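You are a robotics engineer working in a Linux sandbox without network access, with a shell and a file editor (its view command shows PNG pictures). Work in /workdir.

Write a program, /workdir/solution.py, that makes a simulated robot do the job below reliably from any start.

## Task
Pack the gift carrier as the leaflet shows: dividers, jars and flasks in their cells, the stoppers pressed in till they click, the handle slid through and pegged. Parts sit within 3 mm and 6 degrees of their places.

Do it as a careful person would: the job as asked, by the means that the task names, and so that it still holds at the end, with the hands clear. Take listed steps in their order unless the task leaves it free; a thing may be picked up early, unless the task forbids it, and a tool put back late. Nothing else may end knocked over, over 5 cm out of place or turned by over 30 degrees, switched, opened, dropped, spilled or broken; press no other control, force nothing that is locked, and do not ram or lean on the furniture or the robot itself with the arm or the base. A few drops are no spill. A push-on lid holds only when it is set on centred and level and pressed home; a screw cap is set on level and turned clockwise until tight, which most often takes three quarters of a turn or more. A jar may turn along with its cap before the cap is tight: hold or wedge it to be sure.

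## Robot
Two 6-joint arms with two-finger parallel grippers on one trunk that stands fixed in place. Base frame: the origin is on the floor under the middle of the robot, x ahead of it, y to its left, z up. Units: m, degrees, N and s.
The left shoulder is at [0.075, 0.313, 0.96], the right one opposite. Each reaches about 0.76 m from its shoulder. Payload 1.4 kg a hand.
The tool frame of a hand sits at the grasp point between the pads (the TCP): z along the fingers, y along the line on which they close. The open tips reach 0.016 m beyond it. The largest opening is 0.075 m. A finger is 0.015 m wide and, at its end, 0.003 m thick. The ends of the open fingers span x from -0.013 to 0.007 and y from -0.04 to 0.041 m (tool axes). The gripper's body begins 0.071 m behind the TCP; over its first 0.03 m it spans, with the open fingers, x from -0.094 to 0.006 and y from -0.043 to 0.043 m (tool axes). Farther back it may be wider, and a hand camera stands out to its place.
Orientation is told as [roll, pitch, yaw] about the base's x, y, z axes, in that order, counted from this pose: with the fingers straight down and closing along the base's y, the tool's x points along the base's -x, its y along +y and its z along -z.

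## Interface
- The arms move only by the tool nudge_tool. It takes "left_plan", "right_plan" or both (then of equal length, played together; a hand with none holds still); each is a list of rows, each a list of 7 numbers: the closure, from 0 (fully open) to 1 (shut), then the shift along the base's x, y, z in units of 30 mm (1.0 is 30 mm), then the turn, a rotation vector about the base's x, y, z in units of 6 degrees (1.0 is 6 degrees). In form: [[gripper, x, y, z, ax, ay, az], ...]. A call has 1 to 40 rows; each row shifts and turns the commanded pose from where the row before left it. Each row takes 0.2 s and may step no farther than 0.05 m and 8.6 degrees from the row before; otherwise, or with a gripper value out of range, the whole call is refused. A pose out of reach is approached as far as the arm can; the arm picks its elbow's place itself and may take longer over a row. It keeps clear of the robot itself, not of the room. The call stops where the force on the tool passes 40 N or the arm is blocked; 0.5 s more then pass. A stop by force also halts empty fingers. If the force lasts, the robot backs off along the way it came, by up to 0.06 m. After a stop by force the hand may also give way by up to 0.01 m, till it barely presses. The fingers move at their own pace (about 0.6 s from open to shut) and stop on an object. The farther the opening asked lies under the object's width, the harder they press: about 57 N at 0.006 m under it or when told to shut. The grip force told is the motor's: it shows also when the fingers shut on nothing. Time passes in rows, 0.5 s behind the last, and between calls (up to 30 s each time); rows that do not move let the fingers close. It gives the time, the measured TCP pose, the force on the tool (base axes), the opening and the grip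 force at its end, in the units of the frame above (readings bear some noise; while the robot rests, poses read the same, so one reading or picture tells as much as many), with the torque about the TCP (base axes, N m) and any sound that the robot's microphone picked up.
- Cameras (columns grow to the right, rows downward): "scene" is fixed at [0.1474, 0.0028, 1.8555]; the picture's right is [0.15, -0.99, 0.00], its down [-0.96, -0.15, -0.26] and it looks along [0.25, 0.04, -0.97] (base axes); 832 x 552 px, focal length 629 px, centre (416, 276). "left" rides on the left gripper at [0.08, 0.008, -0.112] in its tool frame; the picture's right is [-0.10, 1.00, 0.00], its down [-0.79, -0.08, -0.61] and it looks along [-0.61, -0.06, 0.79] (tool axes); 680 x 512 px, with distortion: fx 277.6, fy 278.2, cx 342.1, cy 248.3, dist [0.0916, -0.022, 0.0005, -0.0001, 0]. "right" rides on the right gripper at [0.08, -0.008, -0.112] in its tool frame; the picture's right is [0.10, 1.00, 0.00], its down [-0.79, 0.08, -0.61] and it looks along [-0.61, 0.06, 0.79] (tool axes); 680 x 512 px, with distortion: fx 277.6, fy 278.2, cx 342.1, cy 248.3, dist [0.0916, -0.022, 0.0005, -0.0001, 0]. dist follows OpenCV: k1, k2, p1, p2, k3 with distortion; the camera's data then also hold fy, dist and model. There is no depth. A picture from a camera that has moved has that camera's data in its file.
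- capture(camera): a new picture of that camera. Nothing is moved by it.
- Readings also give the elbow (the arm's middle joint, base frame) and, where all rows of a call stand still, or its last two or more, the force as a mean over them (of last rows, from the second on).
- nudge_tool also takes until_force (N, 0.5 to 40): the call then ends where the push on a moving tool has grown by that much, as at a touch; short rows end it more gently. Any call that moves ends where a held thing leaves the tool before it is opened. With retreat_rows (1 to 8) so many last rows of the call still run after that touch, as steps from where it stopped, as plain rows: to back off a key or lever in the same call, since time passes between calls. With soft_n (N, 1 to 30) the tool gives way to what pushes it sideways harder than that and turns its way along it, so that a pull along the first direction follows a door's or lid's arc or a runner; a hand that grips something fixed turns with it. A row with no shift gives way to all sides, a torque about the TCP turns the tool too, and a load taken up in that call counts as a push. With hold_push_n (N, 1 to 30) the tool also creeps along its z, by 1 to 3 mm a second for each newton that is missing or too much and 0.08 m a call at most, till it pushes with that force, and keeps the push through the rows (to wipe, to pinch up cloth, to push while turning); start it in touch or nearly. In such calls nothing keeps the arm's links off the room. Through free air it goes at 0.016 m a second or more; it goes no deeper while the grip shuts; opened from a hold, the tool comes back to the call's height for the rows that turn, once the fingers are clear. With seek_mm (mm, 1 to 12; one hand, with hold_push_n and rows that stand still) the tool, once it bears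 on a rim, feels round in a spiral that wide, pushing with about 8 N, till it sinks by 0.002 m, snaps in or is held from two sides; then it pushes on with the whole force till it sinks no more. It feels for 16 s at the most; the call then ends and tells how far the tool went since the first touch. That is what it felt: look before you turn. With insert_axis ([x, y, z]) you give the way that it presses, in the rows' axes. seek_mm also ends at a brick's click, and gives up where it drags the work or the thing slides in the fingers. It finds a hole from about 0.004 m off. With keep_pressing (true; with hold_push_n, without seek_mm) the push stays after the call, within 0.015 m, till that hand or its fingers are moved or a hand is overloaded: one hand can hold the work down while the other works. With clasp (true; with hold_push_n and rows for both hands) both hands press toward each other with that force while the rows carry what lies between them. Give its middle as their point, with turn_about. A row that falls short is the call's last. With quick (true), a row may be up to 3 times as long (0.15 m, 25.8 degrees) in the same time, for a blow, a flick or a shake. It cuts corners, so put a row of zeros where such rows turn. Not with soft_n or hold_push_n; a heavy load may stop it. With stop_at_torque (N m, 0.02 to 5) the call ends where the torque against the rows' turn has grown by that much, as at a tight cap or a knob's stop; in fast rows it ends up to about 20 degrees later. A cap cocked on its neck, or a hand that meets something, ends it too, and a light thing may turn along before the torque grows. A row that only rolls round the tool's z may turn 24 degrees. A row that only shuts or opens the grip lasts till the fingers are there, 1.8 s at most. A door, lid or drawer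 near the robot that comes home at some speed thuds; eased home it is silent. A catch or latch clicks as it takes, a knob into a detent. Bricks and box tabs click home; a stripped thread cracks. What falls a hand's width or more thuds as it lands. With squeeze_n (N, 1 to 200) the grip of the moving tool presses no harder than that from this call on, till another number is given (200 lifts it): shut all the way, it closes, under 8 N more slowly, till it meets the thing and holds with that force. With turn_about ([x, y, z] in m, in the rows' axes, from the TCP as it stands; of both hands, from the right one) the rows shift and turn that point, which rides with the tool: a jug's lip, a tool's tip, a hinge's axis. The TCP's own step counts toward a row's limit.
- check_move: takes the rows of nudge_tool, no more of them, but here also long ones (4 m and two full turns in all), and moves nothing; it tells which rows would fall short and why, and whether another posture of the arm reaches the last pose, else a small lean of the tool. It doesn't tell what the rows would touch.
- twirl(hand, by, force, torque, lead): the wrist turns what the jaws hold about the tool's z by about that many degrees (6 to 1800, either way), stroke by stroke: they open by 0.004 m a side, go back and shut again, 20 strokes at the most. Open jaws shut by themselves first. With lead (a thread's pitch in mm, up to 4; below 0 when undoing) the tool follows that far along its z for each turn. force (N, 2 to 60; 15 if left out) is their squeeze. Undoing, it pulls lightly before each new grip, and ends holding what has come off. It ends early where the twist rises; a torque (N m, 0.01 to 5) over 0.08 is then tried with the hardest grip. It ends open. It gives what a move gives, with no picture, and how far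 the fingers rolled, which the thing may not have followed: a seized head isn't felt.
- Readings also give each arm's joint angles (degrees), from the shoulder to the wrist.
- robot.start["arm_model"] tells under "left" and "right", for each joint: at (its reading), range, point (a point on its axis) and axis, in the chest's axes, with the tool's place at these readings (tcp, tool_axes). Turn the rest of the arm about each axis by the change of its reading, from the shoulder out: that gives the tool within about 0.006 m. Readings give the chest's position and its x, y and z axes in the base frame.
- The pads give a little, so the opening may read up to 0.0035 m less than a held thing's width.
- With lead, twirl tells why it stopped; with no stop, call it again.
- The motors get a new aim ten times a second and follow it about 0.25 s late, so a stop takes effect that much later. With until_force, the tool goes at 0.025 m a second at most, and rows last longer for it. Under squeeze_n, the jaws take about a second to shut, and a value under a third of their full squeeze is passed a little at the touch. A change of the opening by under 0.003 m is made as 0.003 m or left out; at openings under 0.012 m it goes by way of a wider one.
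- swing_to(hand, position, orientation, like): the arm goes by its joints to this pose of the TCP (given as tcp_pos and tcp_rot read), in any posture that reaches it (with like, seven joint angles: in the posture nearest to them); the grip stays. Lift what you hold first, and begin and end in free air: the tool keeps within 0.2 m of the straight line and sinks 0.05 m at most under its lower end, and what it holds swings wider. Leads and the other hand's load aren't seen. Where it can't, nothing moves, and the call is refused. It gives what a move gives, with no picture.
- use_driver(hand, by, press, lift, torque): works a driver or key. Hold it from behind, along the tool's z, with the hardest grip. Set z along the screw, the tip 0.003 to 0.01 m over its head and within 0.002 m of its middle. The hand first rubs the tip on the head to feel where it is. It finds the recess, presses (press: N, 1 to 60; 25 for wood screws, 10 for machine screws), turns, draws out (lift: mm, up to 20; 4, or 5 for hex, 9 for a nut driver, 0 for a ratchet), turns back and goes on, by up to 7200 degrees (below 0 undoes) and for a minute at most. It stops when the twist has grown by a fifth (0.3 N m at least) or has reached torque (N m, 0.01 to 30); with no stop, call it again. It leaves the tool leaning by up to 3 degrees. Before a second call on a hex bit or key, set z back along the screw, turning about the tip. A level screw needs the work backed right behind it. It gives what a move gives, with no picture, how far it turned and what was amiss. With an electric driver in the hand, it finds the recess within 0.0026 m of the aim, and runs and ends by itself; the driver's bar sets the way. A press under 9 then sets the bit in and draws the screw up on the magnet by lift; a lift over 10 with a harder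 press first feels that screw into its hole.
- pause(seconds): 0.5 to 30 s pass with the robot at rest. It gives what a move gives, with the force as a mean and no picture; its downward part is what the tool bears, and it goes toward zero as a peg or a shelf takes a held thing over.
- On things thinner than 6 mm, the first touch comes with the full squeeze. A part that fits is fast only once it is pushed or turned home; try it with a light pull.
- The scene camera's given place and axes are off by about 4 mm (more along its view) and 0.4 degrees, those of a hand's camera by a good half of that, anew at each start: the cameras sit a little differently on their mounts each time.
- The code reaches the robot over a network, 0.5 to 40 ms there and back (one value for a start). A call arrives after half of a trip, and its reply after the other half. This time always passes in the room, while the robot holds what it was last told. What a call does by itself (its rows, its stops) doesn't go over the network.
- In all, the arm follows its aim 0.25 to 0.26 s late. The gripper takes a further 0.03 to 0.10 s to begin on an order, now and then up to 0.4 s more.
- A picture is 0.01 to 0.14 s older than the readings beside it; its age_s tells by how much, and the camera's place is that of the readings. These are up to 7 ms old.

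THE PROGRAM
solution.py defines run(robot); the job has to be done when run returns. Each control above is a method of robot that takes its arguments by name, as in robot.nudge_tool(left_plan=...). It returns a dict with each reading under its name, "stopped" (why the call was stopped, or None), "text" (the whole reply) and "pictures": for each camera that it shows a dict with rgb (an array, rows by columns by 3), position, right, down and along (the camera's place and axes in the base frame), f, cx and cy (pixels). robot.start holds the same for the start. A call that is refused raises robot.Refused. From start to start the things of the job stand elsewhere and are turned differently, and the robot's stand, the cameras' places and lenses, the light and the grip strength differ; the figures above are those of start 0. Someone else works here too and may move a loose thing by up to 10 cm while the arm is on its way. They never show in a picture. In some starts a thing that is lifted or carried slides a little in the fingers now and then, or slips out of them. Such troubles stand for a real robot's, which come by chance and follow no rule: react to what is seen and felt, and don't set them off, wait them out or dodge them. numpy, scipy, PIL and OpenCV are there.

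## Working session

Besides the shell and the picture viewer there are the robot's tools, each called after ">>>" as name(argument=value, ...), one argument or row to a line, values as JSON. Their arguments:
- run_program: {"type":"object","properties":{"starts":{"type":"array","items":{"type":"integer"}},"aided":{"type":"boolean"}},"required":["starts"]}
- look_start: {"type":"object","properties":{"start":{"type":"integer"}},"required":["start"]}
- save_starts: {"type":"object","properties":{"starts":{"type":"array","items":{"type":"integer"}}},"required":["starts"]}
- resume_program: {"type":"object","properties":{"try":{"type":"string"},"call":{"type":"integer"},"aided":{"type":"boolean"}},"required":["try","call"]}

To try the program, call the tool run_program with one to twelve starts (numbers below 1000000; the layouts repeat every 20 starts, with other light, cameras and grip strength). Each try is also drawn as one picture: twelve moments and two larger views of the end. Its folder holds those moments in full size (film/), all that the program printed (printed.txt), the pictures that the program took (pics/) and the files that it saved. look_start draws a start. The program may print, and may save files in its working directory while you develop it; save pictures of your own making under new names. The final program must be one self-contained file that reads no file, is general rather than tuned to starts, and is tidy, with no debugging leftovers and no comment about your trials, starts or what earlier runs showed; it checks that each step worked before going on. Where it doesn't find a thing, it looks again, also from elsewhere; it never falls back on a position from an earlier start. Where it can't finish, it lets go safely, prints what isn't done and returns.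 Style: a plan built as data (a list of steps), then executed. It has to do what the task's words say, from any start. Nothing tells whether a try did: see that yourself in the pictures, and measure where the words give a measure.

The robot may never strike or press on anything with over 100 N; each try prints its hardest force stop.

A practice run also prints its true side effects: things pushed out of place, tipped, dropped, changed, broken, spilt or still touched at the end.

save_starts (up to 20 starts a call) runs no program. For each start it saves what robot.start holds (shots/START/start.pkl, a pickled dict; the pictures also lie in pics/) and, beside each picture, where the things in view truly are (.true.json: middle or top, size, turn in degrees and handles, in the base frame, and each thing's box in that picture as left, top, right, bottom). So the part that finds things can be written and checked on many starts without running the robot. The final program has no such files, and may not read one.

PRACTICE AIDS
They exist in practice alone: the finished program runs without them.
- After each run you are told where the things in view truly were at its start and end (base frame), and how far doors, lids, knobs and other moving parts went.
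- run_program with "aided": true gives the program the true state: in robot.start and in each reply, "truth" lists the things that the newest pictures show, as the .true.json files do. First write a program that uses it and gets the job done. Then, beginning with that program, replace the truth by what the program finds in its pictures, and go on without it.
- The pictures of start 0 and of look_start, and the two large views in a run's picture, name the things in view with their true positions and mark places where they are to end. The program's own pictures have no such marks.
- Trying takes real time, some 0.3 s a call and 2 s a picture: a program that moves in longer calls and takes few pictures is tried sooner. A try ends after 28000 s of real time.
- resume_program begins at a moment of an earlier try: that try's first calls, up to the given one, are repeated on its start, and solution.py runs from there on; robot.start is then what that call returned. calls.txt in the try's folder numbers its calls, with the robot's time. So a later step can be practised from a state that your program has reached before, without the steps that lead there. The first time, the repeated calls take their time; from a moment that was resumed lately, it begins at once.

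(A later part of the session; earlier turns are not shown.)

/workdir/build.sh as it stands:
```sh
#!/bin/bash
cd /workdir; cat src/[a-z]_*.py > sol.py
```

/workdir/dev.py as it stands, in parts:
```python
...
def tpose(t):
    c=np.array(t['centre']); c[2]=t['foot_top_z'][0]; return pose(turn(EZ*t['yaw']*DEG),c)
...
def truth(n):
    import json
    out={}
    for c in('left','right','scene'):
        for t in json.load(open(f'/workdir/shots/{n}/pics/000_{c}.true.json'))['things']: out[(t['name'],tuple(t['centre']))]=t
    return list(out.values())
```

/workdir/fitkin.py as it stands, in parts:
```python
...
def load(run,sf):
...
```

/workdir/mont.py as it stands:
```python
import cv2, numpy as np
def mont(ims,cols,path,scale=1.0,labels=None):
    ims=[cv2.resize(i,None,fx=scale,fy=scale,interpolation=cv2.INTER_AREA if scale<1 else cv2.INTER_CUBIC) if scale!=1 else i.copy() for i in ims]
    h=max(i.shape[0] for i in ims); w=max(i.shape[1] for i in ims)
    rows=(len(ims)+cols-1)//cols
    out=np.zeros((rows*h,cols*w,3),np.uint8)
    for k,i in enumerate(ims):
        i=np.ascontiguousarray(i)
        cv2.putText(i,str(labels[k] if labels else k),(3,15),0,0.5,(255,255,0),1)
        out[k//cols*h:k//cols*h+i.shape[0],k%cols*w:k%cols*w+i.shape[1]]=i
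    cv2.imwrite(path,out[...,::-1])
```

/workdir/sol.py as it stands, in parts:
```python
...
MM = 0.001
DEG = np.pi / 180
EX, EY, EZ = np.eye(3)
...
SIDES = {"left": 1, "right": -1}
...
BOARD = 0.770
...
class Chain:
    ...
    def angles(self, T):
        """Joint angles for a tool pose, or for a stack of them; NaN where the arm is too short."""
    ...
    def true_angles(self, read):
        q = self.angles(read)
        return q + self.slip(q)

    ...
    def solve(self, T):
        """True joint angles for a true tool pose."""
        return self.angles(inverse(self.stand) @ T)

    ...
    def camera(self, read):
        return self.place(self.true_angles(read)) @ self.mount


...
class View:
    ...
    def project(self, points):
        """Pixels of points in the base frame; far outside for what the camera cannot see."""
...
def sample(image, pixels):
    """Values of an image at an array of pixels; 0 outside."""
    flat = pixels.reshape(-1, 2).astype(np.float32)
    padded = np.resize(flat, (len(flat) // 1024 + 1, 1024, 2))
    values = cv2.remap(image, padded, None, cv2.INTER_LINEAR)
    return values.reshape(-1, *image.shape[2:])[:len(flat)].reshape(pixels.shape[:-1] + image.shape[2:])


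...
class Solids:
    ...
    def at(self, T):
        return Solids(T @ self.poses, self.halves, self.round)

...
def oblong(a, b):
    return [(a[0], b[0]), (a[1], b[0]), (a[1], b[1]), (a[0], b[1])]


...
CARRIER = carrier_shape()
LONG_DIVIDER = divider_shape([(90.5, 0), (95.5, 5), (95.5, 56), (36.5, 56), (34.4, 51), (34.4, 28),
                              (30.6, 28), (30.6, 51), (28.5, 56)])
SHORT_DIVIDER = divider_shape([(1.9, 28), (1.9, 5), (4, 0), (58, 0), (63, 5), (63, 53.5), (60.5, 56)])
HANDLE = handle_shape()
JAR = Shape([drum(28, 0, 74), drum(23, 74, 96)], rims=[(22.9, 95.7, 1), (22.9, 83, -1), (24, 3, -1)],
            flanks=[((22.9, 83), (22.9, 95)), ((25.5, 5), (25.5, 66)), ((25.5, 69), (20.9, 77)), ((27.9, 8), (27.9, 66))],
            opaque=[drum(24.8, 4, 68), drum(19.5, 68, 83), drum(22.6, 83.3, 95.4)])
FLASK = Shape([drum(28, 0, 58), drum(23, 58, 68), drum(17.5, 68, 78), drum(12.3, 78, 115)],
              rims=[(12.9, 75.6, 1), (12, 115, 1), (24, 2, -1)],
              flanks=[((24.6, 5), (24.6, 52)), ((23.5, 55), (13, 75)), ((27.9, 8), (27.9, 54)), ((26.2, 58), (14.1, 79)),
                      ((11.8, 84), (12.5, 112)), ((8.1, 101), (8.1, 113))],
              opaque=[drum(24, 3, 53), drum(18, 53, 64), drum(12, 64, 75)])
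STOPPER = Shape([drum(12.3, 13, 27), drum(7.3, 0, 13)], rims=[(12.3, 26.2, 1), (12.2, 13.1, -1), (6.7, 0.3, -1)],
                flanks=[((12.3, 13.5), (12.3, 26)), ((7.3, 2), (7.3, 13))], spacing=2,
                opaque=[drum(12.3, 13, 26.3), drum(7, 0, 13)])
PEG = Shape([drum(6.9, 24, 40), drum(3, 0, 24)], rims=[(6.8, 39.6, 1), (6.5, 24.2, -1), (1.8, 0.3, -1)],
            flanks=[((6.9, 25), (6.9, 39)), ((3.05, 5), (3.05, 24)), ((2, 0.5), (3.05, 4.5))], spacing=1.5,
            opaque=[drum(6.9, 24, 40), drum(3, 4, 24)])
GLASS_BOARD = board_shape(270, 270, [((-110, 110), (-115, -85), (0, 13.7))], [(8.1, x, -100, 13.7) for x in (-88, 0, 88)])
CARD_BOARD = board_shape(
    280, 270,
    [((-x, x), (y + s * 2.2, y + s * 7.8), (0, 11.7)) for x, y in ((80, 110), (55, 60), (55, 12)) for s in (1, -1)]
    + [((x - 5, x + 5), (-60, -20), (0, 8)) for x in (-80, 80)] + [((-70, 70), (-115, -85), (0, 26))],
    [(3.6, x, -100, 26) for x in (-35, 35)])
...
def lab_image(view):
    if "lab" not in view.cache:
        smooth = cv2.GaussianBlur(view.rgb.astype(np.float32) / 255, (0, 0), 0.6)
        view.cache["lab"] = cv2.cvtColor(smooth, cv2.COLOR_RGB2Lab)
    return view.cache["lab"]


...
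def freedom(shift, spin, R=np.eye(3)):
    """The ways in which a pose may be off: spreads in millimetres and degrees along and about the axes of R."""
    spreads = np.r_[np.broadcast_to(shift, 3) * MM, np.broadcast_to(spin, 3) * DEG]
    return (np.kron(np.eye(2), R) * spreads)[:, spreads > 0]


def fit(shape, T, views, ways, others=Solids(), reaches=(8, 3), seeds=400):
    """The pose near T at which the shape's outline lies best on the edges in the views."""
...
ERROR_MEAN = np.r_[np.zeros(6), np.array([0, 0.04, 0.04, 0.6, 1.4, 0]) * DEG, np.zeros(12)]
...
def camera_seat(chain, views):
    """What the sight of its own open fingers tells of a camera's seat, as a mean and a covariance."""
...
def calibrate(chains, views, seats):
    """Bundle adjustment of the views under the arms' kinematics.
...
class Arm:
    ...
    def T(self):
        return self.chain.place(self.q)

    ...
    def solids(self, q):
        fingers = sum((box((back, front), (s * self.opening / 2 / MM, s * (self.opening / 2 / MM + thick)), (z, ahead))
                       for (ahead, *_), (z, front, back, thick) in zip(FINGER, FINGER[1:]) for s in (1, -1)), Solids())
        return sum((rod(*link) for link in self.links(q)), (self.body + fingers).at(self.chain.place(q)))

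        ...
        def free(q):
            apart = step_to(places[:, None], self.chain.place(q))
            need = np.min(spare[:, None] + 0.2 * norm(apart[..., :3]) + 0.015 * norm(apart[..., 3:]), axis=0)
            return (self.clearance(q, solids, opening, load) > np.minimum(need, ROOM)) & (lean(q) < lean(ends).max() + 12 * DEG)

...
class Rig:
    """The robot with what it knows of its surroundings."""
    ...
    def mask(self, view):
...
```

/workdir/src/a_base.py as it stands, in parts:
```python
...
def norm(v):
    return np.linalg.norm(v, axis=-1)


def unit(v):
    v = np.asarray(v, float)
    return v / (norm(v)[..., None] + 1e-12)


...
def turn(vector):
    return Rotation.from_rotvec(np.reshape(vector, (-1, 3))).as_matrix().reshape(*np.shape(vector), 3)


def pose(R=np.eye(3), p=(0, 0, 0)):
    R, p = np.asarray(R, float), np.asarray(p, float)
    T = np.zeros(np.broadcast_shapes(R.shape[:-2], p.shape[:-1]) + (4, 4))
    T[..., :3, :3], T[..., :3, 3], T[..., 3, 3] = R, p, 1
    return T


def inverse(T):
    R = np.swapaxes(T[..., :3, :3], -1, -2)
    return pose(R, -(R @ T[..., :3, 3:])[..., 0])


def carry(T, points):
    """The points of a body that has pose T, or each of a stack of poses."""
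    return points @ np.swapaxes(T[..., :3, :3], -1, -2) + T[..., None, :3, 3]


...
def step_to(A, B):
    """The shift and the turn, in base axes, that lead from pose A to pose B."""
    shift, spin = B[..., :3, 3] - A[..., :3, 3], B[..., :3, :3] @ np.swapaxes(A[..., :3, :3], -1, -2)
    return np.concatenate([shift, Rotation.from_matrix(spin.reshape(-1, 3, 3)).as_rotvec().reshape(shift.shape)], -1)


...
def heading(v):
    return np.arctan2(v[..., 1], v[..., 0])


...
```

```bash
cd /workdir; mkdir -p data; cat >> dev.py <<'E'
import glob
class Still:
    def __init__(s,start): s.start=start
def unpack(views):
    for v in views: v.rgb=cv2.imdecode(v.rgb,1); v.cache={}
    return views
def pack(views):
    out=[]
    for v in views:
        v=copy.copy(v); v.rgb=cv2.imencode('.png',v.rgb)[1]; v.free=None; v.cache={}; out.append(v)
    return out
def survey(n):
    D=pickle.load(open(sorted(glob.glob(f'/workdir/runs/00[789]_start{n}/survey.pkl'))[-1],'rb')); rig=Rig(Still(D['start'])); V=unpack(D['views'])
    for v in V: rig.mask(v)
    return rig,V
def calibrated(n,name='cal'):
    rig,V,extra=pickle.load(open(f'/workdir/data/{name}{n}.pkl','rb')); unpack(V)
    for v in V: rig.mask(v)
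    return rig,V,extra
E
cat > t14.py <<'E'
from dev import *
import sys
for n in map(int,sys.argv[1:]):
    rig,V=survey(n); t=time.time(); chains={h:a.chain for h,a in rig.arms.items()}
    seats={h:camera_seat(chains[h],[v for v in V if v.name==h]) for h in SIDES}; t1=time.time()
    for h in SIDES: chains[h].errors=ERROR_MEAN.copy(); chains[h].errors[12:18]=seats[h][0]
    for v in V[:-1]: v.T=chains[v.name].camera(v.hands[v.name][0]); rig.mask(v)
    pts,cnt=calibrate(chains,V,seats)
    print(n,'t %.1f %.1f'%(t1-t,time.time()-t1),len(pts),cnt.astype(int))
    for h in SIDES:
        r=np.array([step_to(chains[h].camera(v.hands[h][0]),v.T)*U for v in V if v.name==h])
        print('  ',h[0],chains[h].errors[:6]/DEG,seats[h][0]*U,(chains[h].errors[12:18]-seats[h][0])*U,'res %.2f %.2f'%(np.sqrt((r[:,:3]**2).sum(1).mean()),np.sqrt((r[:,3:]**2).sum(1).mean())))
    pickle.dump((rig,pack(V),pts),open(f'data/cal{n}.pkl','wb'))
E
export OMP_NUM_THREADS=1 OPENBLAS_NUM_THREADS=1; (python t14.py 0 1 2 3 4 5 6 7 8 9 > a.txt &  python t14.py 10 11 12 13 14 15 16 17 18 19 > b.txt; wait); cat a.txt b.txt
```

```text
0 t 0.3 4.2 309 [  5   5  32 124 137  39 114  97   0   3   5  40   4   7  17  90 147  46  93  87   1   7   0  71 161]
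   l [ 1.57  0.49 -0.09  3.58 -0.98  1.  ] [-1.16 -0.79  2.24  0.    0.08  0.02] [-0.21 -0.22  0.31  0.02 -0.07  0.04] res 0.39 0.22
   r [ 1.88  0.34 -0.17 -0.93 -0.75 -3.01] [ 1.33 -0.4  -1.51  0.16 -0.01 -0.1 ] [-0.13  0.31 -0.2   0.04 -0.05  0.03] res 0.47 0.23
1 t 0.2 3.8 292 [  5   4  36 114 148  87  94  96   0  11   4  60  11  10  23  67 111  59  78  92   0   8   5 100 125]
   l [ 1.62  0.22 -0.54 -1.38 -0.98  0.81] [ 3.29  0.11 -3.86 -0.14  0.14  0.04] [ 0.05 -0.   -0.24 -0.06  0.02 -0.09] res 0.93 0.39
   r [ 0.72  0.34 -0.24 -3.92  0.4   4.84] [ 0.1  -0.02  3.55  0.07  0.14 -0.01] [-0.42 -0.07 -0.06 -0.04  0.13 -0.05] res 0.47 0.25
2 t 0.1 3.9 281 [ 24  15  29  80  88  65  73 104   9   6  12  69   3   3   7  59 126  71  56  85  18   1   3  98 127]
   l [ 0.22  0.04 -0.25  0.45  0.02 -1.17] [ 0.61  0.49  2.54 -0.18  0.21  0.1 ] [-0.2   0.14 -0.24  0.06  0.02  0.07] res 0.53 0.20
   r [-0.19  0.14 -0.73  0.43  1.07  0.42] [-1.2   0.07 -0.98 -0.03 -0.13 -0.05] [-0.2  -0.28 -0.13 -0.13  0.05 -0.15] res 0.38 0.18
3 t 0.1 4.2 501 [  2   2  17  92 232 140 116 177  52  22   2 163   2   3  37 112 247 167 122 178  49  22   0 236 128]
   l [-0.55  0.13 -0.   -1.19 -0.15 -2.67] [ 0.51 -3.27 -1.9  -0.2  -0.08  0.16] [-0.09 -0.12 -0.29  0.01 -0.    0.  ] res 0.53 0.21
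   r [-0.18  0.45 -0.48  0.31 -1.19 -0.41] [ 1.33  2.73 -1.42 -0.22  0.09  0.06] [ 0.01  0.3  -0.16  0.04 -0.03  0.04] res 0.62 0.25
4 t 0.1 4.1 298 [  1   1  47  68  65  77 135 123   0  31   0  45   6   8   9  64 180 119  52  82  17   5   0 149 117]
   l [-1.33 -0.24 -0.19 -3.72  1.05 -0.3 ] [-1.97  1.59  0.41 -0.   -0.08 -0.04] [-0.2   0.13 -0.53  0.02  0.26  0.02] res 1.27 0.63
   r [-1.44  0.08  0.23 -0.53  0.08 -0.22] [-3.85 -0.16  1.79 -0.19 -0.1   0.12] [-0.3  -0.38 -0.07 -0.13  0.11 -0.16] res 0.38 0.18
5 t 0.2 4.2 284 [  7  21  13  66 145  61  67  97   0   2  22  76   0   2  31  98 129  64  84  88   0  15   6  74 155]
   l [-0.08 -0.24 -0.82  1.17  0.55  1.43] [ 0.28  0.68 -0.   -0.23  0.18  0.05] [-0.29  0.52  0.    0.09  0.05  0.11] res 0.45 0.17
   r [-0.17 -0.1  -0.75  1.12  0.87  3.67] [-0.79  1.19  5.09  0.12 -0.12 -0.02] [-0.22  0.41 -0.26  0.05 -0.07  0.07] res 0.43 0.19
6 t 0.2 4.5 382 [  2   2  21  95 133  90  84 146   7  19   2 106  21  18  26  85 223 125  70 102  13   3   7 201 149]
   l [-0.6  -0.11 -0.64 -0.62 -1.56 -2.53] [-2.45 -0.62  1.44 -0.22 -0.02  0.09] [ 0.03  0.03 -0.07 -0.03 -0.05 -0.04] res 0.57 0.20
   r [-2.08  0.52 -1.06  2.91  2.66  2.8 ] [ 1.7   0.44 -2.79  0.25  0.16 -0.16] [-0.19 -0.15  0.05 -0.04 -0.01 -0.04] res 0.44 0.21
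7 t 0.2 4.1 255 [ 17  20  33  71  92  43  79  81   0   0  27  58   2   3   5  53 144  43  63  81   0   2   8  90 122]
   l [-0.42  0.35 -1.04  1.44  1.67  3.5 ] [ 1.48 -2.04 -4.64  0.    0.17  0.06] [-0.07  0.35  0.04  0.08  0.06  0.1 ] res 0.59 0.22
   r [ 0.51  0.25 -0.41  1.31 -0.64  2.24] [ 1.41 -2.06 -0.63  0.15 -0.12 -0.06] [-0.27  0.23 -0.12  0.02  0.01  0.02] res 0.48 0.21
8 t 0.2 3.8 399 [  0   0  14  82 261 127  89 134   6  12   0 134  24  17  56 138 156  74 157 144   0  21   9  90 163]
   l [-2.28 -0.17 -0.28 -2.41  0.32 -3.29] [-1.52 -0.31 -2.12 -0.1  -0.16  0.  ] [-0.05 -0.02 -0.11 -0.02 -0.04 -0.04] res 0.58 0.23
   r [-1.88 -0.17  0.03  1.75  0.22 -0.92] [ 4.65 -0.97 -6.01  0.08  0.09 -0.1 ] [-0.22 -0.24 -0.3  -0.13 -0.11 -0.16] res 0.55 0.20
9 t 0.2 4.0 256 [  3   3  29  94  86  54  80 100   0  13   3  50  19  15  11  42  98  80  60 104  13  10   5 121 104]
   l [ 1.24  0.1  -0.85  1.45  1.47  1.56] [-1.49 -0.28 -1.36 -0.21  0.01  0.01] [-0.21 -0.32 -0.09 -0.04  0.07 -0.04] res 0.49 0.21
   r [ 1.79 -0.03 -1.14 -2.94 -0.99  5.31] [ 0.42  1.03  0.85 -0.02  0.03 -0.02] [-0.21 -0.18 -0.25  0.    0.17  0.02] res 1.05 0.62
10 t 0.3 4.2 380 [  0   0  20  68 168 105  95 162  29   0   3 114   9   8  45  90 193 115  89 170  36  33   2 168  36]
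   l [-1.55  0.12 -0.99 -0.77  2.25  3.68] [ 2.91 -0.15 -4.34 -0.03 -0.04  0.01] [ 0.08 -0.22  0.09 -0.04  0.   -0.03] res 0.58 0.28
   r [-0.95  0.09 -0.15  0.51  0.49  1.77] [ 4.24  0.29 -5.74 -0.11 -0.03  0.01] [ 0.13 -0.17 -0.13 -0.06 -0.06 -0.07] res 0.53 0.19
11 t 0.2 4.1 348 [  5   5  16  82 160  67  88 152   0  19  11  57   0   2  19 112 182  94  80 122  20   0   0 149 102]
   l [-0.2   0.02 -0.38  1.22  1.51 -1.85] [-1.81  1.1   0.99 -0.16  0.26  0.01] [-0.05 -0.28 -0.05 -0.05 -0.02 -0.06] res 0.44 0.19
   r [-0.19 -0.02 -0.14  0.29  1.02 -0.87] [ 2.15 -0.38 -3.22 -0.12  0.04  0.01] [-0.05 -0.34 -0.22 -0.11 -0.03 -0.13] res 0.42 0.16
12 t 0.2 4.4 300 [ 12   8  71 114  64  69 113 113   0  34   5   7   2   2   6  28 143 148  44 101  19   2   0 102 119]
   l [ 2.18  0.12 -0.18  0.97  0.61  5.39] [ 2.01  1.03 -2.26 -0.43  0.12  0.14] [ 0.09  0.32 -0.01 -0.01 -0.09 -0.02] res 0.65 0.22
   r [ 2.57  0.29 -1.04 -3.66 -0.36  3.4 ] [ 0.55 -1.34  1.33  0.21 -0.05 -0.08] [ 0.01 -0.19  0.08 -0.03 -0.02 -0.02] res 0.58 0.26
13 t 0.2 3.8 328 [  0   0  32 110  60  71 105 103   0  45   0  51  17  21   9  48 235 154  39  83   9   2   6 156 132]
   l [-0.91  0.34 -0.7   0.92  1.77 -2.55] [-2.32 -1.49  5.08 -0.04  0.06 -0.03] [-0.21  0.33 -0.09  0.06 -0.01  0.07] res 0.40 0.17
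   r [-0.18  0.45 -0.31  1.59 -0.59  0.6 ] [ 0.5   0.46  4.71 -0.05  0.04  0.01] [ 0.04 -0.42  0.05 -0.12 -0.12 -0.15] res 0.50 0.21
14 t 0.2 4.3 253 [  0   7  25  80 106  62  81  83   0  11   5  68   5  11  26  81 117  51  65  88   0   7   3  64  85]
   l [ 0.04  0.16  0.02 -1.44 -1.74 -1.35] [ 1.12 -0.13 -1.89 -0.04 -0.06 -0.01] [-0.07  0.17 -0.18  0.04 -0.04  0.04] res 0.49 0.17
   r [-0.36  0.2  -0.7   0.38 -0.37 -1.52] [-1.17  1.53  1.38  0.04  0.1   0.01] [-0.13  0.36 -0.03  0.06  0.04  0.06] res 0.39 0.19
15 t 0.2 4.3 293 [ 10   9  49  84  80  72  89 111   1  25   9  49   6  11   7  57 149  92  48  80  11   2   7 118 137]
   l [-1.35 -0.14 -0.05 -3.01 -0.17 -2.49] [-2.45  1.54  0.51 -0.05 -0.07 -0.07] [-0.3   0.15 -0.29  0.05  0.06  0.05] res 0.51 0.25
   r [-1.06  0.19  0.01  0.65 -1.69  1.5 ] [-2.6   1.39  1.74  0.12 -0.13 -0.1 ] [-0.12  0.13 -0.   -0.02  0.09 -0.02] res 0.48 0.18
16 t 0.2 4.3 293 [  4   3  49  97  66  48 138 125   2  14   0  39   3   3  14  49 141  91  67 100  26   0   0 117 115]
   l [ 1.73 -0.02 -0.42  1.3  -0.75  2.55] [ 1.83  0.11 -1.83 -0.03 -0.04 -0.06] [ 0.07 -0.1  -0.05 -0.02 -0.08 -0.02] res 0.37 0.16
   r [ 1.29 -0.44 -0.11 -3.25  0.68 -2.45] [-1.98 -0.12  4.73 -0.13 -0.12  0.01] [-0.18 -0.22 -0.07 -0.1   0.17 -0.13] res 0.83 0.45
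17 t 0.2 4.4 370 [  0   0  50 114 108 112 158 134   0  65   1  66  15  23  28  91 227 123  82  78   0   5  11 147 171]
   l [-1.92 -0.13  0.08 -4.5   1.68 -0.65] [ 2.08 -0.02 -1.31 -0.07 -0.06  0.04] [-0.05  0.53 -0.4   0.05  0.18  0.03] res 1.35 0.69
   r [-1.94  0.55 -0.68 -0.19  1.7  -0.01] [-0.63 -0.31  1.06  0.   -0.06  0.06] [ 0.23 -0.34  0.02 -0.08 -0.05 -0.09] res 0.53 0.19
18 t 0.1 4.2 302 [  5   5  30  94  74  50 106 121   0  16   5  29   9  11   8  45 176 123  70  95  12   8   4 148 122]
   l [ 0.75 -0.09  0.01  0.24  1.17  0.52] [ 0.39  0.43  1.71 -0.04  0.02 -0.05] [-0.29  0.17 -0.16  0.08  0.05  0.1 ] res 0.49 0.20
   r [ 1.25  0.03 -0.8  -2.3  -0.38  1.41] [-0.78 -0.41 -2.08  0.03  0.   -0.03] [ 0.08 -0.63 -0.04 -0.08  0.13 -0.09] res 1.08 0.62
19 t 0.2 4.4 286 [  9  17   9  60 178  93  57  72   0   7  11  74  15   8  23 100  83  39  83 100   0  25   1  30 160]
   l [ 0.31 -0.52  0.08  2.43 -2.43  0.07] [-0.99  1.96 -1.17 -0.28  0.08  0.05] [-0.55  0.06 -0.28  0.02  0.08  0.03] res 0.55 0.22
   r [-0.21 -0.3   0.03  3.13  0.11 -0.13] [-0.75 -1.24 -1.55 -0.16 -0.07  0.07] [-0.5  -0.24 -0.05 -0.12  0.06 -0.15] res 0.48 0.22
```

```bash
cd /workdir; cat > t15.py <<'E'
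from dev import *
for n,h in((4,'left'),(17,'left'),(18,'right')):
    rig,V,pts=calibrated(n); c=rig.arms[h].chain
    for v in V:
        if v.name==h:
            q=c.true_angles(v.hands[h][0]); print(n,c.angles(v.hands[h][0])/DEG,(c.solve(v.T@inverse(c.mount))-q)/DEG)
rig,V,pts=calibrated(4)
mont([(v.rgb*(.5+.5*v.free[...,None])).astype(np.uint8) for v in V[:12]],4,'v/a.png',.62)
E
python t15.py
```

```text
4 [  34.94  -55.51   44.29   93.13  -34.17 -104.48] [ 0.   -0.   -0.02 -0.06  0.01  0.07]
4 [ 61.81 -80.47  93.51  85.11 -35.23 -79.73] [-0.04  0.    0.01  0.03 -0.02  0.04]
4 [  37.3  -110.88  124.4    76.99  -52.99  -97.16] [ 0.03 -0.01 -0.    0.16 -0.07 -0.01]
4 [ -32.08 -147.59   95.83   87.71   32.2    56.18] [ 1.52 -0.08  0.08 -0.38  0.14 -0.43]
4 [ -42.99 -108.22  113.85   41.72   -3.41  -94.47] [0.07 0.03 0.03 0.09 0.06 0.1 ]
4 [-13.97 -97.53  90.54  84.61  -1.72 -26.67] [-0.09  0.   -0.01 -0.12 -0.08  0.17]
4 [-10.11 -73.37  68.07  90.92   8.4  -37.69] [-0.16 -0.01 -0.06 -0.12 -0.21  0.2 ]
4 [ -34.05  -57.19   44.76   86.65    8.6  -100.63] [-0.17  0.02  0.01  0.08 -0.05  0.17]
4 [-39.11 -57.98  48.19  87.6    2.47 106.  ] [-0.  0. -0. -0.  0. -0.]
4 [-34.   -76.81  92.23  76.62  61.88  98.83] [-0.12  0.03  0.04  0.15 -0.26  0.21]
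4 [ 34.18 -72.21  67.46  75.03  -2.77 103.62] [-0. -0.  0. -0.  0. -0.]
4 [ 36.72 -89.14  77.12  93.45  -5.45  37.27] [-0.04 -0.03 -0.05 -0.07 -0.37  0.1 ]
17 [  35.14  -55.48   44.53   93.01  -34.2  -104.65] [ 0.  0. -0.  0. -0.  0.]
17 [ 62.07 -79.67  92.62  85.58 -35.31 -79.53] [ 0.  0. -0.  0. -0.  0.]
17 [  37.3  -111.27  125.08   76.57  -53.16  -97.57] [-0.05 -0.02  0.01  0.14 -0.01  0.18]
17 [ -32.21 -147.33   95.1    88.43   32.3    55.7 ] [ 2.1  -0.09  0.17 -0.48 -0.1  -0.15]
17 [ -42.97 -108.4   114.3    41.25   -3.41  -94.52] [ 0.03  0.   -0.02  0.11  0.03  0.17]
17 [-13.96 -97.15  89.89  84.69  -1.77 -26.47] [-0.11  0.   -0.01 -0.2  -0.15  0.13]
17 [ -9.85 -73.5   68.53  90.28   8.45 -37.35] [-0.19  0.01 -0.05 -0.12 -0.13  0.06]
17 [ -33.88  -57.63   45.83   86.12    8.5  -100.44] [-0.07  0.01  0.11  0.11 -0.1   0.11]
17 [-38.96 -58.16  48.27  87.87   2.45 106.38] [ 0. -0.  0. -0. -0.  0.]
17 [-34.08 -76.72  91.39  77.93  61.95  97.99] [-0.2   0.02 -0.    0.22 -0.39  0.17]
17 [ 33.83 -72.28  66.9   75.82  -2.43 103.08] [ 0.    0.   -0.   -0.02  0.   -0.03]
17 [ 36.88 -88.97  76.89  93.6   -5.72  37.31] [-0.06 -0.05 -0.09 -0.13 -0.41  0.21]
18 [-34.97 -55.39  44.49  92.99  34.21 104.44] [-0.02 -0.03 -0.03 -0.11 -0.07 -0.09]
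18 [-62.1  -80.    93.18  85.44  35.26  79.37] [ 0.07  0.01  0.    0.02  0.08 -0.07]
18 [ -36.94 -111.48  125.17   76.05   53.1    97.99] [0.03 0.   0.02 0.1  0.02 0.06]
18 [  34.57 -147.1    95.39   88.22  -33.95  -54.42] [-1.36 -0.1   0.03 -0.53 -0.23  0.4 ]
18 [  43.15 -108.04  113.93   41.7     3.73   94.54] [-0.01  0.03  0.05  0.2  -0.1  -0.1 ]
18 [ 14.3  -97.11  90.1   84.55   2.05  26.73] [ 0.13  0.02  0.01  0.01  0.13 -0.07]
18 [ 10.5  -73.39  68.26  90.71  -8.64  37.96] [ 0.1  -0.02 -0.03 -0.12  0.18 -0.29]
18 [ 33.99 -56.6   43.96  87.06  -8.54 100.65] [ 0.06 -0.    0.02  0.01  0.03 -0.08]
18 [  39.11  -57.65   47.87   87.86   -2.42 -106.3 ] [ 0.03  0.02  0.06  0.17  0.02 -0.08]
18 [ 34.19 -76.59  91.52  77.33 -62.16 -98.21] [ 0.05  0.02 -0.02  0.1   0.21  0.  ]
18 [ -33.78  -72.22   67.03   75.33    2.64 -103.43] [ 0.03 -0.   -0.01 -0.07  0.11 -0.04]
18 [-36.9  -89.01  77.29  93.55   5.48 -37.6 ] [ 0.04 -0.01 -0.04 -0.05  0.34 -0.18]
```

View /workdir/v/a.png

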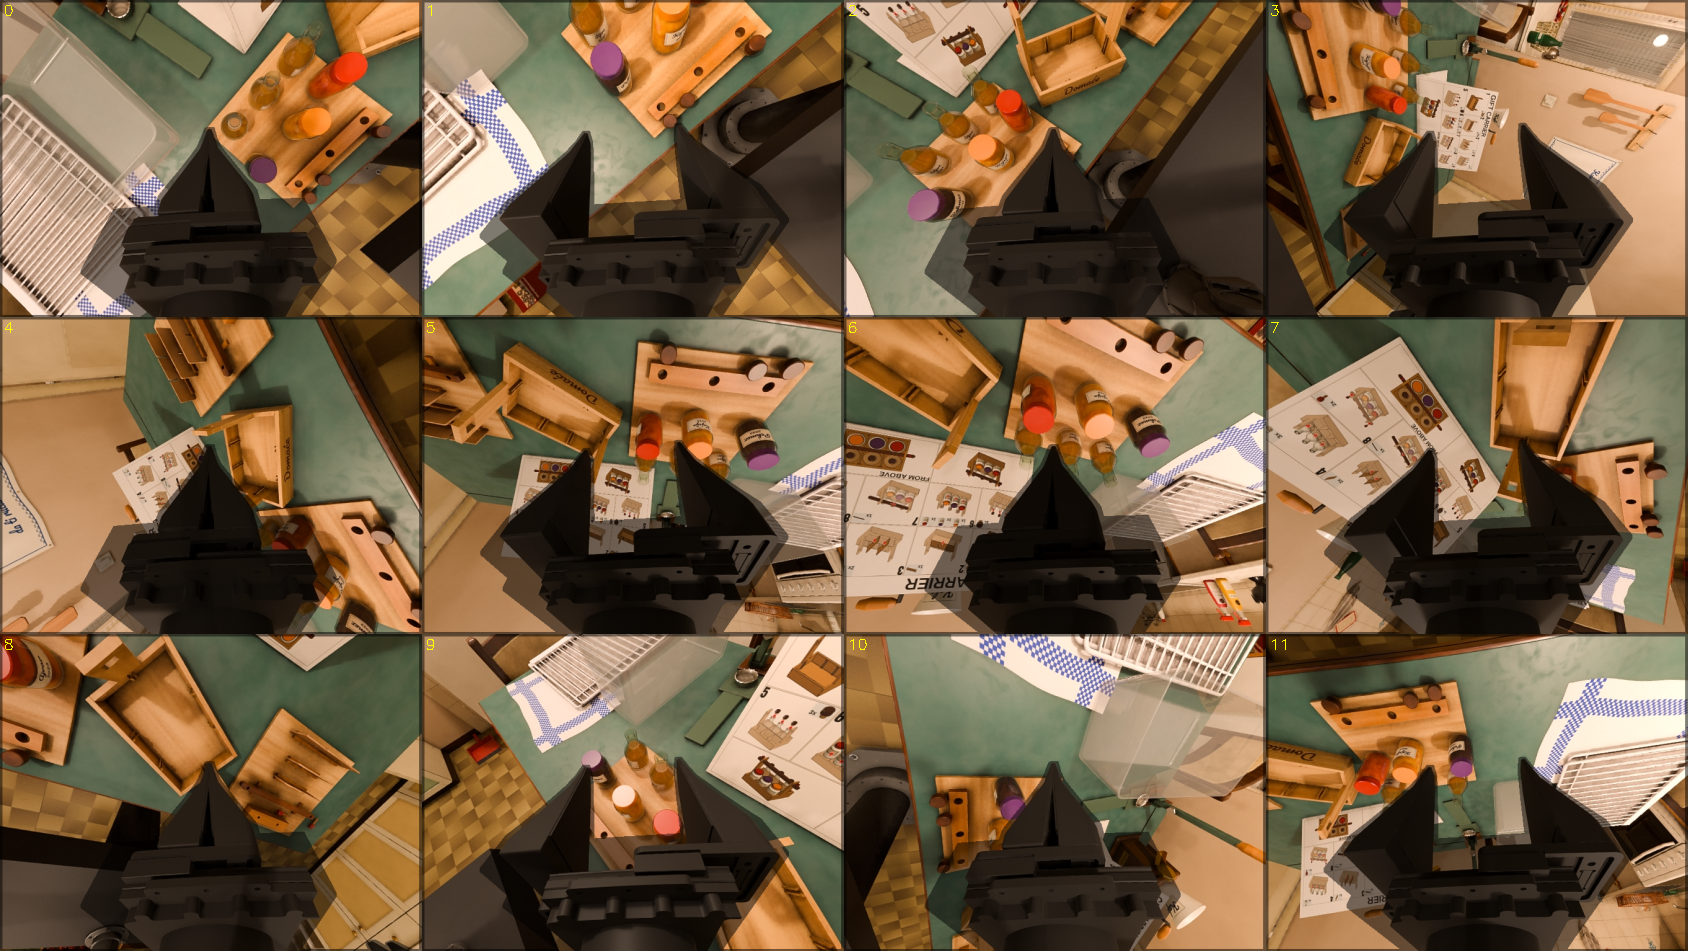

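```bash
cd /workdir; cat > src/j_find.py <<'E'
# ---------------------------------------------------------------- finding things

CELL = 3 * MM
AREA = np.stack(np.meshgrid(np.arange(0.15, 0.78, CELL), np.arange(-0.72, 0.78, CELL), 0.0, indexing="ij"), -1)[:, :, 0]


def greenness(views, height):
    """A map of the working area, from 1 where the views agree on the table's green to -1 where they agree on wood."""
    total, count = 0.0, 0.5
    for view in views:
        pixels = view.project(AREA + height * EZ)
        weight = sample(view.free, np.round(pixels)) * unit(view.T[:3, 3] - AREA - height * EZ)[..., 2] ** 2
        total, count = total - weight * np.tanh(sample(lab_image(view), pixels)[..., 1] / 4), count + weight
    return np.float32(total / count)


def find_board(shape, side, views, green):
    """A board is an oblong of wood with green all round, on its own side of the table."""
    half = shape.solids.halves[0, :2]
    span = np.stack(np.meshgrid(*[np.arange(-70, 71) * CELL] * 2, 0.0, indexing="ij"), -1)[:, :, 0]
    best = []
    for yaw in np.arange(-114, -65, 2) * DEG:
        outside = (np.abs(span @ turn(yaw * EZ))[..., :2] - half).max(axis=-1)
        response = cv2.filter2D(green, -1, np.float32(np.sign(outside) * (np.abs(outside) < 15 * MM)))
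        response[AREA[..., 1] * side < 0] = 0
        best.append((response.max(), pose(turn(yaw * EZ), AREA.reshape(-1, 3)[response.argmax()] + BOARD * EZ)))
    T = max(best, key=lambda each: each[0])[1]
    return fit(shape, T, views, freedom((4, 4, 8), (0.7, 0.7, 1.2)), reaches=(16, 10, 6, 3, 2), seeds=1200)


E
./build.sh; cat > t16.py <<'E'
from dev import *
ims=[]
for n in range(20):
    rig,V,pts=calibrated(n); t=time.time()
    g=greenness(V,BOARD); t1=time.time()
    M=[find_board(s,k,V,g) for s,k in((GLASS_BOARD,1),(CARD_BOARD,-1))]
    ld=tpose([t for t in truth(n) if 'long' in t['name']][0])@pose(p=[0,-.11,0])
    print(n,'t %.1f %.1f'%(t1-t,time.time()-t1),*['| %.2f z %.1f tilt %s'%(m.score,m.T[2,3]*1000,m.T[:2,2]/DEG) for m in M],step_to(ld,M[1].T)*U,rig.arms['left'].chain.errors[18:]*U)
    if n<8: ims.append(cv2.cvtColor((127+127*g).astype(np.uint8)[::-1,::-1],cv2.COLOR_GRAY2RGB))
mont(ims,3,'v/a.png')
E
python t16.py
```

```text
0 t 0.4 1.3 | 0.66 z 769.2 tilt [-0.18 -0.25] | 0.56 z 766.4 tilt [-0.28 -0.19] [ 4.27  0.82 -3.63  0.19 -0.28  0.05] [36.02  7.19 -6.79  0.35 -1.55 -1.35]
1 t 0.3 1.2 | 0.64 z 769.1 tilt [0.08 0.16] | 0.61 z 770.0 tilt [-0.06  0.17] [-4.69  0.91  0.05 -0.17 -0.06  0.15] [-0.09 -2.12  0.68 -0.04 -1.06 -0.7 ]
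2 t 0.2 1.2 | 0.75 z 768.5 tilt [-0.19 -0.1 ] | 0.65 z 767.6 tilt [-0.26 -0.05] [-0.67 -2.42 -2.44  0.05 -0.26 -0.95] [22.62  3.91 -6.57  0.1  -1.22 -0.72]
3 t 0.3 1.2 | 0.64 z 769.2 tilt [ 0.12 -0.31] | 0.59 z 766.1 tilt [ 0.17 -0.3 ] [-4.11  4.74 -3.92  0.3   0.17 -0.41] [12.07 13.29 -1.27  0.36 -0.93  0.37]
4 t 0.3 1.3 | 0.66 z 771.3 tilt [-0.44 -0.24] | 0.61 z 769.5 tilt [-0.34 -0.07] [ 7.71  8.1  -0.52  0.07 -0.34 -0.11] [17.84  2.61 -1.57 -0.05 -1.15  1.59]
5 t 0.3 1.3 | 0.70 z 771.1 tilt [-0.31  0.15] | 0.61 z 773.5 tilt [-0.37  0.12] [-0.03 -1.28  3.47 -0.12 -0.37 -0.37] [16.63 -6.76 -3.64 -0.23 -0.89  0.  ]
6 t 0.2 1.2 | 0.64 z 765.0 tilt [-0.07  0.27] | 0.61 z 765.7 tilt [-0.15  0.23] [ 3.   -1.54 -4.31 -0.23 -0.15 -0.31] [25.21 -5.63 -8.41 -0.28 -1.18  1.27]
7 t 0.2 1.2 | 0.70 z 761.5 tilt [-0.29 -0.03] | 0.55 z 761.9 tilt [-0.06  0.09] [ 4.31  0.9  -8.08 -0.09 -0.06 -0.17] [ 28.44  -0.24 -12.99   0.15  -1.22   0.  ]
8 t 0.2 1.2 | 0.62 z 774.4 tilt [0.01 0.  ] | 0.58 z 772.6 tilt [ 0.21 -0.16] [-6.8   5.49  2.55  0.15  0.21 -0.36] [ 5.53 10.21  3.46  0.18 -0.71  1.63]
9 t 0.2 1.1 | 0.68 z 764.0 tilt [-0.31 -0.03] | 0.62 z 765.1 tilt [-0.34  0.44] [ 5.58 -4.64 -4.9  -0.44 -0.34 -0.07] [ 20.77   1.76 -10.55   0.01  -1.21  -2.21]
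10 t 0.3 1.4 | 0.56 z 762.3 tilt [-0.02  0.13] | 0.60 z 764.6 tilt [0.21 0.17] [  8.36 -13.35  -5.43  -0.17   0.21   0.75] [ 17.91 -20.44  -4.98  -0.23  -0.69   1.07]
11 t 0.3 1.2 | 0.58 z 767.3 tilt [-0.13  0.01] | 0.59 z 767.4 tilt [-0.15 -0.09] [ 3.1  10.12 -2.64  0.09 -0.15  0.24] [19.11  8.95 -4.14 -0.04 -0.76  0.04]
12 t 0.3 1.2 | 0.64 z 764.3 tilt [-0.36  0.14] | 0.57 z 765.4 tilt [-0.39  0.14] [ 1.68  2.64 -4.56 -0.14 -0.39  0.36] [17.06 -0.7  -8.89  0.07 -1.43 -1.8 ]
13 t 0.3 1.2 | 0.70 z 766.9 tilt [0.21 0.01] | 0.55 z 765.4 tilt [ 0.12 -0.25] [-2.64  0.52 -4.62  0.25  0.12 -0.33] [16.69  0.58 -4.5   0.08 -0.85  0.46]
14 t 0.3 1.3 | 0.70 z 769.4 tilt [0.12 0.08] | 0.63 z 769.6 tilt [0.04 0.07] [-6.14  6.71 -0.37 -0.07  0.04 -0.1 ] [ 6.53  6.89 -0.71  0.11 -0.98  0.86]
15 t 0.3 1.2 | 0.74 z 774.1 tilt [-0.14 -0.11] | 0.64 z 772.7 tilt [-0.02 -0.12] [-3.65  6.22  2.73  0.12 -0.02  0.18] [10.53  5.61  3.3  -0.02 -1.07  1.54]
16 t 0.3 1.2 | 0.66 z 759.5 tilt [ 0.24 -0.13] | 0.60 z 758.7 tilt [0.06 0.04] [ -3.64  -1.13 -11.33  -0.04   0.06   0.22] [  4.16   3.31 -10.86   0.05  -0.54  -1.71]
17 t 0.3 1.2 | 0.61 z 772.7 tilt [ 0.07 -0.03] | 0.57 z 770.8 tilt [-0.08 -0.02] [-4.47  4.4   0.83  0.02 -0.08  0.06] [-2.29 -4.03  3.42 -0.16 -0.81  1.85]
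18 t 0.2 1.2 | 0.68 z 768.0 tilt [0.04 0.23] | 0.58 z 769.4 tilt [-0.03  0.22] [-4.98 -2.59 -0.56 -0.22 -0.03 -0.56] [ 4.74 -2.68 -0.94 -0.15 -0.74 -1.39]
19 t 0.2 1.2 | 0.69 z 776.3 tilt [-0.22 -0.32] | 0.62 z 773.4 tilt [-0.35 -0.04] [ 3.15  5.76  3.38  0.04 -0.35 -0.18] [32.09  9.82  1.3   0.22 -1.04  0.28]
```

View /workdir/v/a.png

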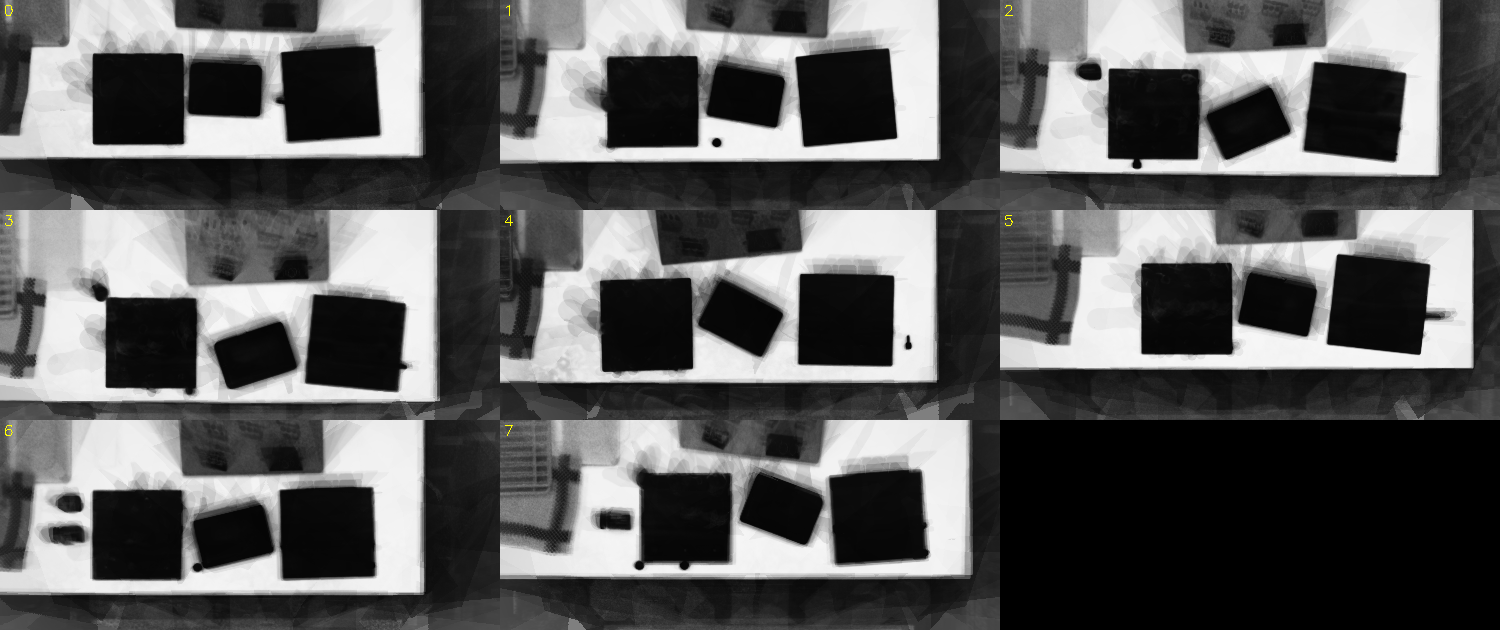

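```bash
cd /workdir; cat >> src/j_find.py <<'E'
def levelling(boards):
    """The small motion that lays the boards level at their height."""
    corners = np.concatenate([carry(T, np.c_[oblong((-0.1, 0.1), (-0.1, 0.1)), np.zeros(4)]) for T in boards])
    middle = corners.mean(axis=0)
    normal = np.linalg.svd(corners - middle)[2][2]
    R = turn(np.cross(normal * np.sign(normal[2]), EZ))
    return pose(R, np.r_[middle[:2], BOARD] - R @ middle)


E
./build.sh; cat > t17.py <<'E'
from dev import *
import sys
SH={'gift':CARRIER,'long':LONG_DIVIDER,'short':SHORT_DIVIDER,'carrier handle':HANDLE,'jar':JAR,'brandy':FLASK,'stopper':STOPPER,'peg':PEG}
H={'gift':172,'long':56,'short':56,'carrier handle':18,'jar':96,'brandy':115,'stopper':27,'peg':40}
for n in map(int,sys.argv[1:]):
    rig,V,pts=calibrated(n); t=time.time()
    g=greenness(V,BOARD); B=[find_board(s,k,V,g).T for s,k in((GLASS_BOARD,1),(CARD_BOARD,-1))]
    G=levelling(B); B=[G@b for b in B]; pts=carry(G,pts)
    for v in V: v.T=G@v.T
    for a in rig.arms.values(): a.chain.errors[18:]=step_to(np.eye(4),G@a.chain.stand)
    tr=truth(n); ld=tpose([t for t in tr if 'long' in t['name']][0]); ld[2,3]=BOARD
    # truth -> my frame
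    A=pose(turn(EZ*heading(B[1][:3,0])),np.r_[B[1][:2,3],BOARD])@pose(p=[0,.11,0])@inverse(ld)
    oth=GLASS_BOARD.solids.at(B[0])+CARD_BOARD.solids.at(B[1]); R=[]
    for t in tr:
        k=[k for k in SH if k in t['name']][0]; c=carry(A,np.array([t['centre']]))[0]; Ts=[]
        if t['tilt']<3 or k in('gift','long','short','carrier handle'): Ts=[turn(EZ*t['yaw']*DEG)]
        elif t['tilt']>177: Ts=[turn(EX*np.pi)]
        else: Ts=[turn(EZ*a*DEG)@turn(EY*t['tilt']*DEG) for a in range(0,360,30)]
        Ts=[pose(r,c-r[:,2]*H[k]/2*MM) for r in Ts]; R.append([k,t,Ts])
    for rnd in range(2):
        for i,(k,t,Ts) in enumerate(R):
            o=sum((SH[r[0]].opaque.at(r[2][0]) for j,r in enumerate(R) if j!=i and len(r[2])==1),oth); W=[v for v in V if sample(v.free,np.round(v.project(carry(Ts[0],EZ[None]*H[k]/2*MM))))[0]]
            ms=[fit(SH[k],T,W,freedom((3,3,2),(3,3,2) if k in('gift','long','short','carrier handle') and t['tilt']>2 else (.5,.5,2) if k in('gift','long','short','carrier handle') else (8,8,0) if len(Ts)>1 else (1,1,0),T[:3,:3]),o,reaches=(10,5,3) if rnd==0 else (4,2)) for T in Ts]
            m=max(ms,key=lambda m:m.score); R[i][2]=[m.T]; R[i][3:]=[m.score,m.count]
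    print(n,' '.join('%s:%d/%.2f/%.0f'%(k[:4],t['tilt'],s,1000*norm(carry(Ts[0],EZ[None]*H[k]/2*MM)[0]-carry(A,np.array([t['centre']]))[0])) for k,t,Ts,s,c in R),flush=True)
    pickle.dump((rig,pack(V),dict(pts=pts,boards=B,ref=[(k,t,Ts[0],s) for k,t,Ts,s,c in R])),open(f'data/lev{n}.pkl','wb'))
E
export OMP_NUM_THREADS=1 OPENBLAS_NUM_THREADS=1; time (python t17.py 0 1 2 3 4 5 6 7 8 9 > a.txt &  python t17.py 10 11 12 13 14 15 16 17 18 19 > b.txt; wait); cat a.txt b.txt
```

```text
Traceback (most recent call last):
  File "/workdir/t17.py", line 22, in <module>
    for i,(k,t,Ts) in enumerate(R):
          ^^^^^^^^
ValueError: too many values to unpack (expected 3)
Traceback (most recent call last):
  File "/workdir/t17.py", line 22, in <module>
    for i,(k,t,Ts) in enumerate(R):
          ^^^^^^^^
ValueError: too many values to unpack (expected 3)

real	0m7.020s
user	0m12.528s
sys	0m0.590s
```

```bash
cd /workdir; sed -i 's/for i,(k,t,Ts) in enumerate(R)/for i,(k,t,Ts,*_) in enumerate(R)/' t17.py; export OMP_NUM_THREADS=1 OPENBLAS_NUM_THREADS=1; time (python t17.py 0 1 2 3 4 5 6 7 8 9 > a.txt &  python t17.py 10 11 12 13 14 15 16 17 18 19 > b.txt; wait); cat a.txt b.txt | sed 's/:0\//:/g; s/0\././g'
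```

```text
0 gift:.71/1 long:.71/1 carr:.67/1 jar:.63/2 bran:.51/3 jar:.67/3 bran:.50/3 jar:.60/2 bran:.49/3 shor:.67/1 peg:90/.67/1 shor:.66/1 peg:90/.70/1 stop:.69/3 stop:1/.68/3 stop:4/.71/3
1 gift:.74/1 long:.80/1 carr:.77/1 jar:.65/3 bran:.55/3 jar:.67/3 bran:.55/2 jar:.61/2 bran:.55/2 shor:.77/1 peg:.77/1 shor:.78/1 peg:90/.71/1 stop:.65/4 stop:4/.66/2 stop:180/.77/2
2 gift:.76/3 long:.80/1 carr:.77/1 jar:.69/4 bran:91/.64/7 jar:.70/6 bran:.62/5 jar:.65/5 bran:.61/4 shor:.75/1 peg:90/.75/2 shor:.73/1 peg:90/.71/1 stop:1/.77/6 stop:69/.71/6 stop:.77/6
3 gift:.71/2 long:.74/1 carr:.64/0 jar:.67/3 bran:16/.53/3 jar:.64/4 bran:.52/4 jar:.59/3 bran:.54/3 shor:.68/0 peg:90/.68/1 shor:.67/1 peg:90/.64/1 stop:4/.70/4 stop:.66/3 stop:.62/3
4 gift:.74/1 long:.75/1 carr:.67/0 jar:.69/2 bran:.63/2 jar:.69/3 bran:.64/2 jar:.65/2 bran:.63/3 shor:.75/1 peg:90/.65/1 shor:.71/1 peg:90/.80/2 stop:.67/3 stop:4/.68/3 stop:.69/3
5 gift:.74/2 long:.76/2 carr:3/.73/2 jar:.67/4 bran:.57/5 jar:.69/5 bran:.58/4 jar:.67/4 bran:.56/4 shor:.70/2 peg:90/.71/3 shor:.69/1 peg:90/.68/2 stop:4/.77/5 stop:.77/5 stop:.83/4
6 gift:.73/2 long:.78/0 carr:.74/1 jar:.66/3 bran:91/.54/5 jar:90/.56/6 bran:.57/3 jar:.58/3 bran:.58/2 shor:.75/1 peg:90/.67/2 shor:.73/1 peg:90/.70/2 stop:.63/5 stop:.74/4 stop:180/.70/2
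7 gift:.73/1 long:.67/2 carr:.67/1 jar:.68/2 bran:.60/3 jar:90/.63/2 bran:.60/3 jar:.67/2 bran:.57/2 shor:.68/1 peg:90/.65/2 shor:.64/2 peg:90/.62/1 stop:.78/2 stop:.70/2 stop:.75/3
8 gift:.67/2 long:.68/1 carr:.69/1 jar:.62/2 bran:.50/4 jar:.63/3 bran:.48/3 jar:.58/3 bran:.47/2 shor:.63/2 peg:90/.71/1 shor:.63/2 peg:90/.69/1 stop:.66/3 stop:.72/4 stop:.66/4
9 gift:.72/3 long:.78/1 carr:.74/1 jar:.69/4 bran:.59/5 jar:90/.58/6 bran:.59/5 jar:.59/5 bran:.60/4 shor:.76/0 peg:90/.70/2 shor:.77/1 peg:90/.72/3 stop:.66/6 stop:3/.65/4 stop:4/.68/5
10 gift:.74/3 long:.79/1 carr:.73/1 jar:.61/4 bran:.53/5 jar:.60/6 bran:.52/5 jar:.53/5 bran:.53/4 shor:.75/1 peg:90/.70/1 shor:.72/1 peg:90/.76/2 stop:1/.59/5 stop:66/.47/5 stop:.64/6
11 gift:.69/2 long:.71/1 carr:.69/1 jar:.60/1 bran:.53/2 jar:.62/3 bran:.52/2 jar:.60/2 bran:.52/2 shor:.72/1 peg:90/.74/1 shor:.69/1 peg:90/.70/1 stop:.62/3 stop:.73/2 stop:.74/3
12 gift:.73/1 long:.74/1 carr:.68/0 jar:.65/2 bran:.56/2 jar:.68/3 bran:.54/2 jar:.60/2 bran:.55/2 shor:.71/0 peg:90/.66/1 shor:.66/1 peg:90/.63/1 stop:180/.75/2 stop:.74/2 stop:.74/2
13 gift:.73/2 long:.68/1 carr:.68/1 jar:.65/4 bran:.58/4 jar:.70/4 bran:.55/3 jar:.64/4 bran:.55/3 shor:.65/1 peg:.78/1 shor:.66/1 peg:90/.67/1 stop:66/.65/5 stop:.74/5 stop:4/.74/4
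14 gift:.75/2 long:.78/0 carr:6/.74/2 jar:.72/4 bran:.62/6 jar:.75/6 bran:.61/6 jar:.70/6 bran:.60/4 shor:.73/0 peg:90/.70/2 shor:.71/1 peg:90/.71/2 stop:1/.77/7 stop:4/.77/7 stop:4/.80/5
15 gift:.77/1 long:.76/1 carr:.76/1 jar:.65/1 bran:91/.56/3 jar:90/.60/3 bran:.57/2 jar:.62/2 bran:.57/2 shor:.73/1 peg:90/.67/1 shor:.71/1 peg:90/.67/1 stop:.81/2 stop:.76/1 stop:.72/1
16 gift:.76/3 long:.79/1 carr:.70/1 jar:.68/4 bran:.61/5 jar:.71/5 bran:.60/4 jar:.66/4 bran:.60/4 shor:.78/1 peg:90/.67/1 shor:.73/1 peg:90/.62/2 stop:.74/5 stop:.77/5 stop:.76/4
17 gift:.64/1 long:.71/1 carr:.68/1 jar:.62/3 bran:.51/4 jar:90/.50/5 bran:.52/3 jar:.58/4 bran:.49/2 shor:.69/0 peg:90/.67/1 shor:.69/1 peg:90/.69/1 stop:.66/4 stop:.64/5 stop:.64/3
18 gift:.75/1 long:.75/1 carr:.71/2 jar:.68/3 bran:.59/4 jar:.72/4 bran:.59/3 jar:.63/4 bran:.59/3 shor:.71/1 peg:4/.69/1 shor:.71/2 peg:90/.66/2 stop:.71/3 stop:.78/4 stop:.74/5
19 gift:.72/2 long:.76/0 carr:.72/1 jar:.67/3 bran:.59/4 jar:.70/4 bran:.60/4 jar:.67/4 bran:.58/4 shor:.74/0 peg:90/.71/2 shor:.69/1 peg:90/.72/2 stop:3/.73/4 stop:4/.78/4 stop:.75/5
real	1m19.838s
user	2m30.373s
sys	0m3.921s
```

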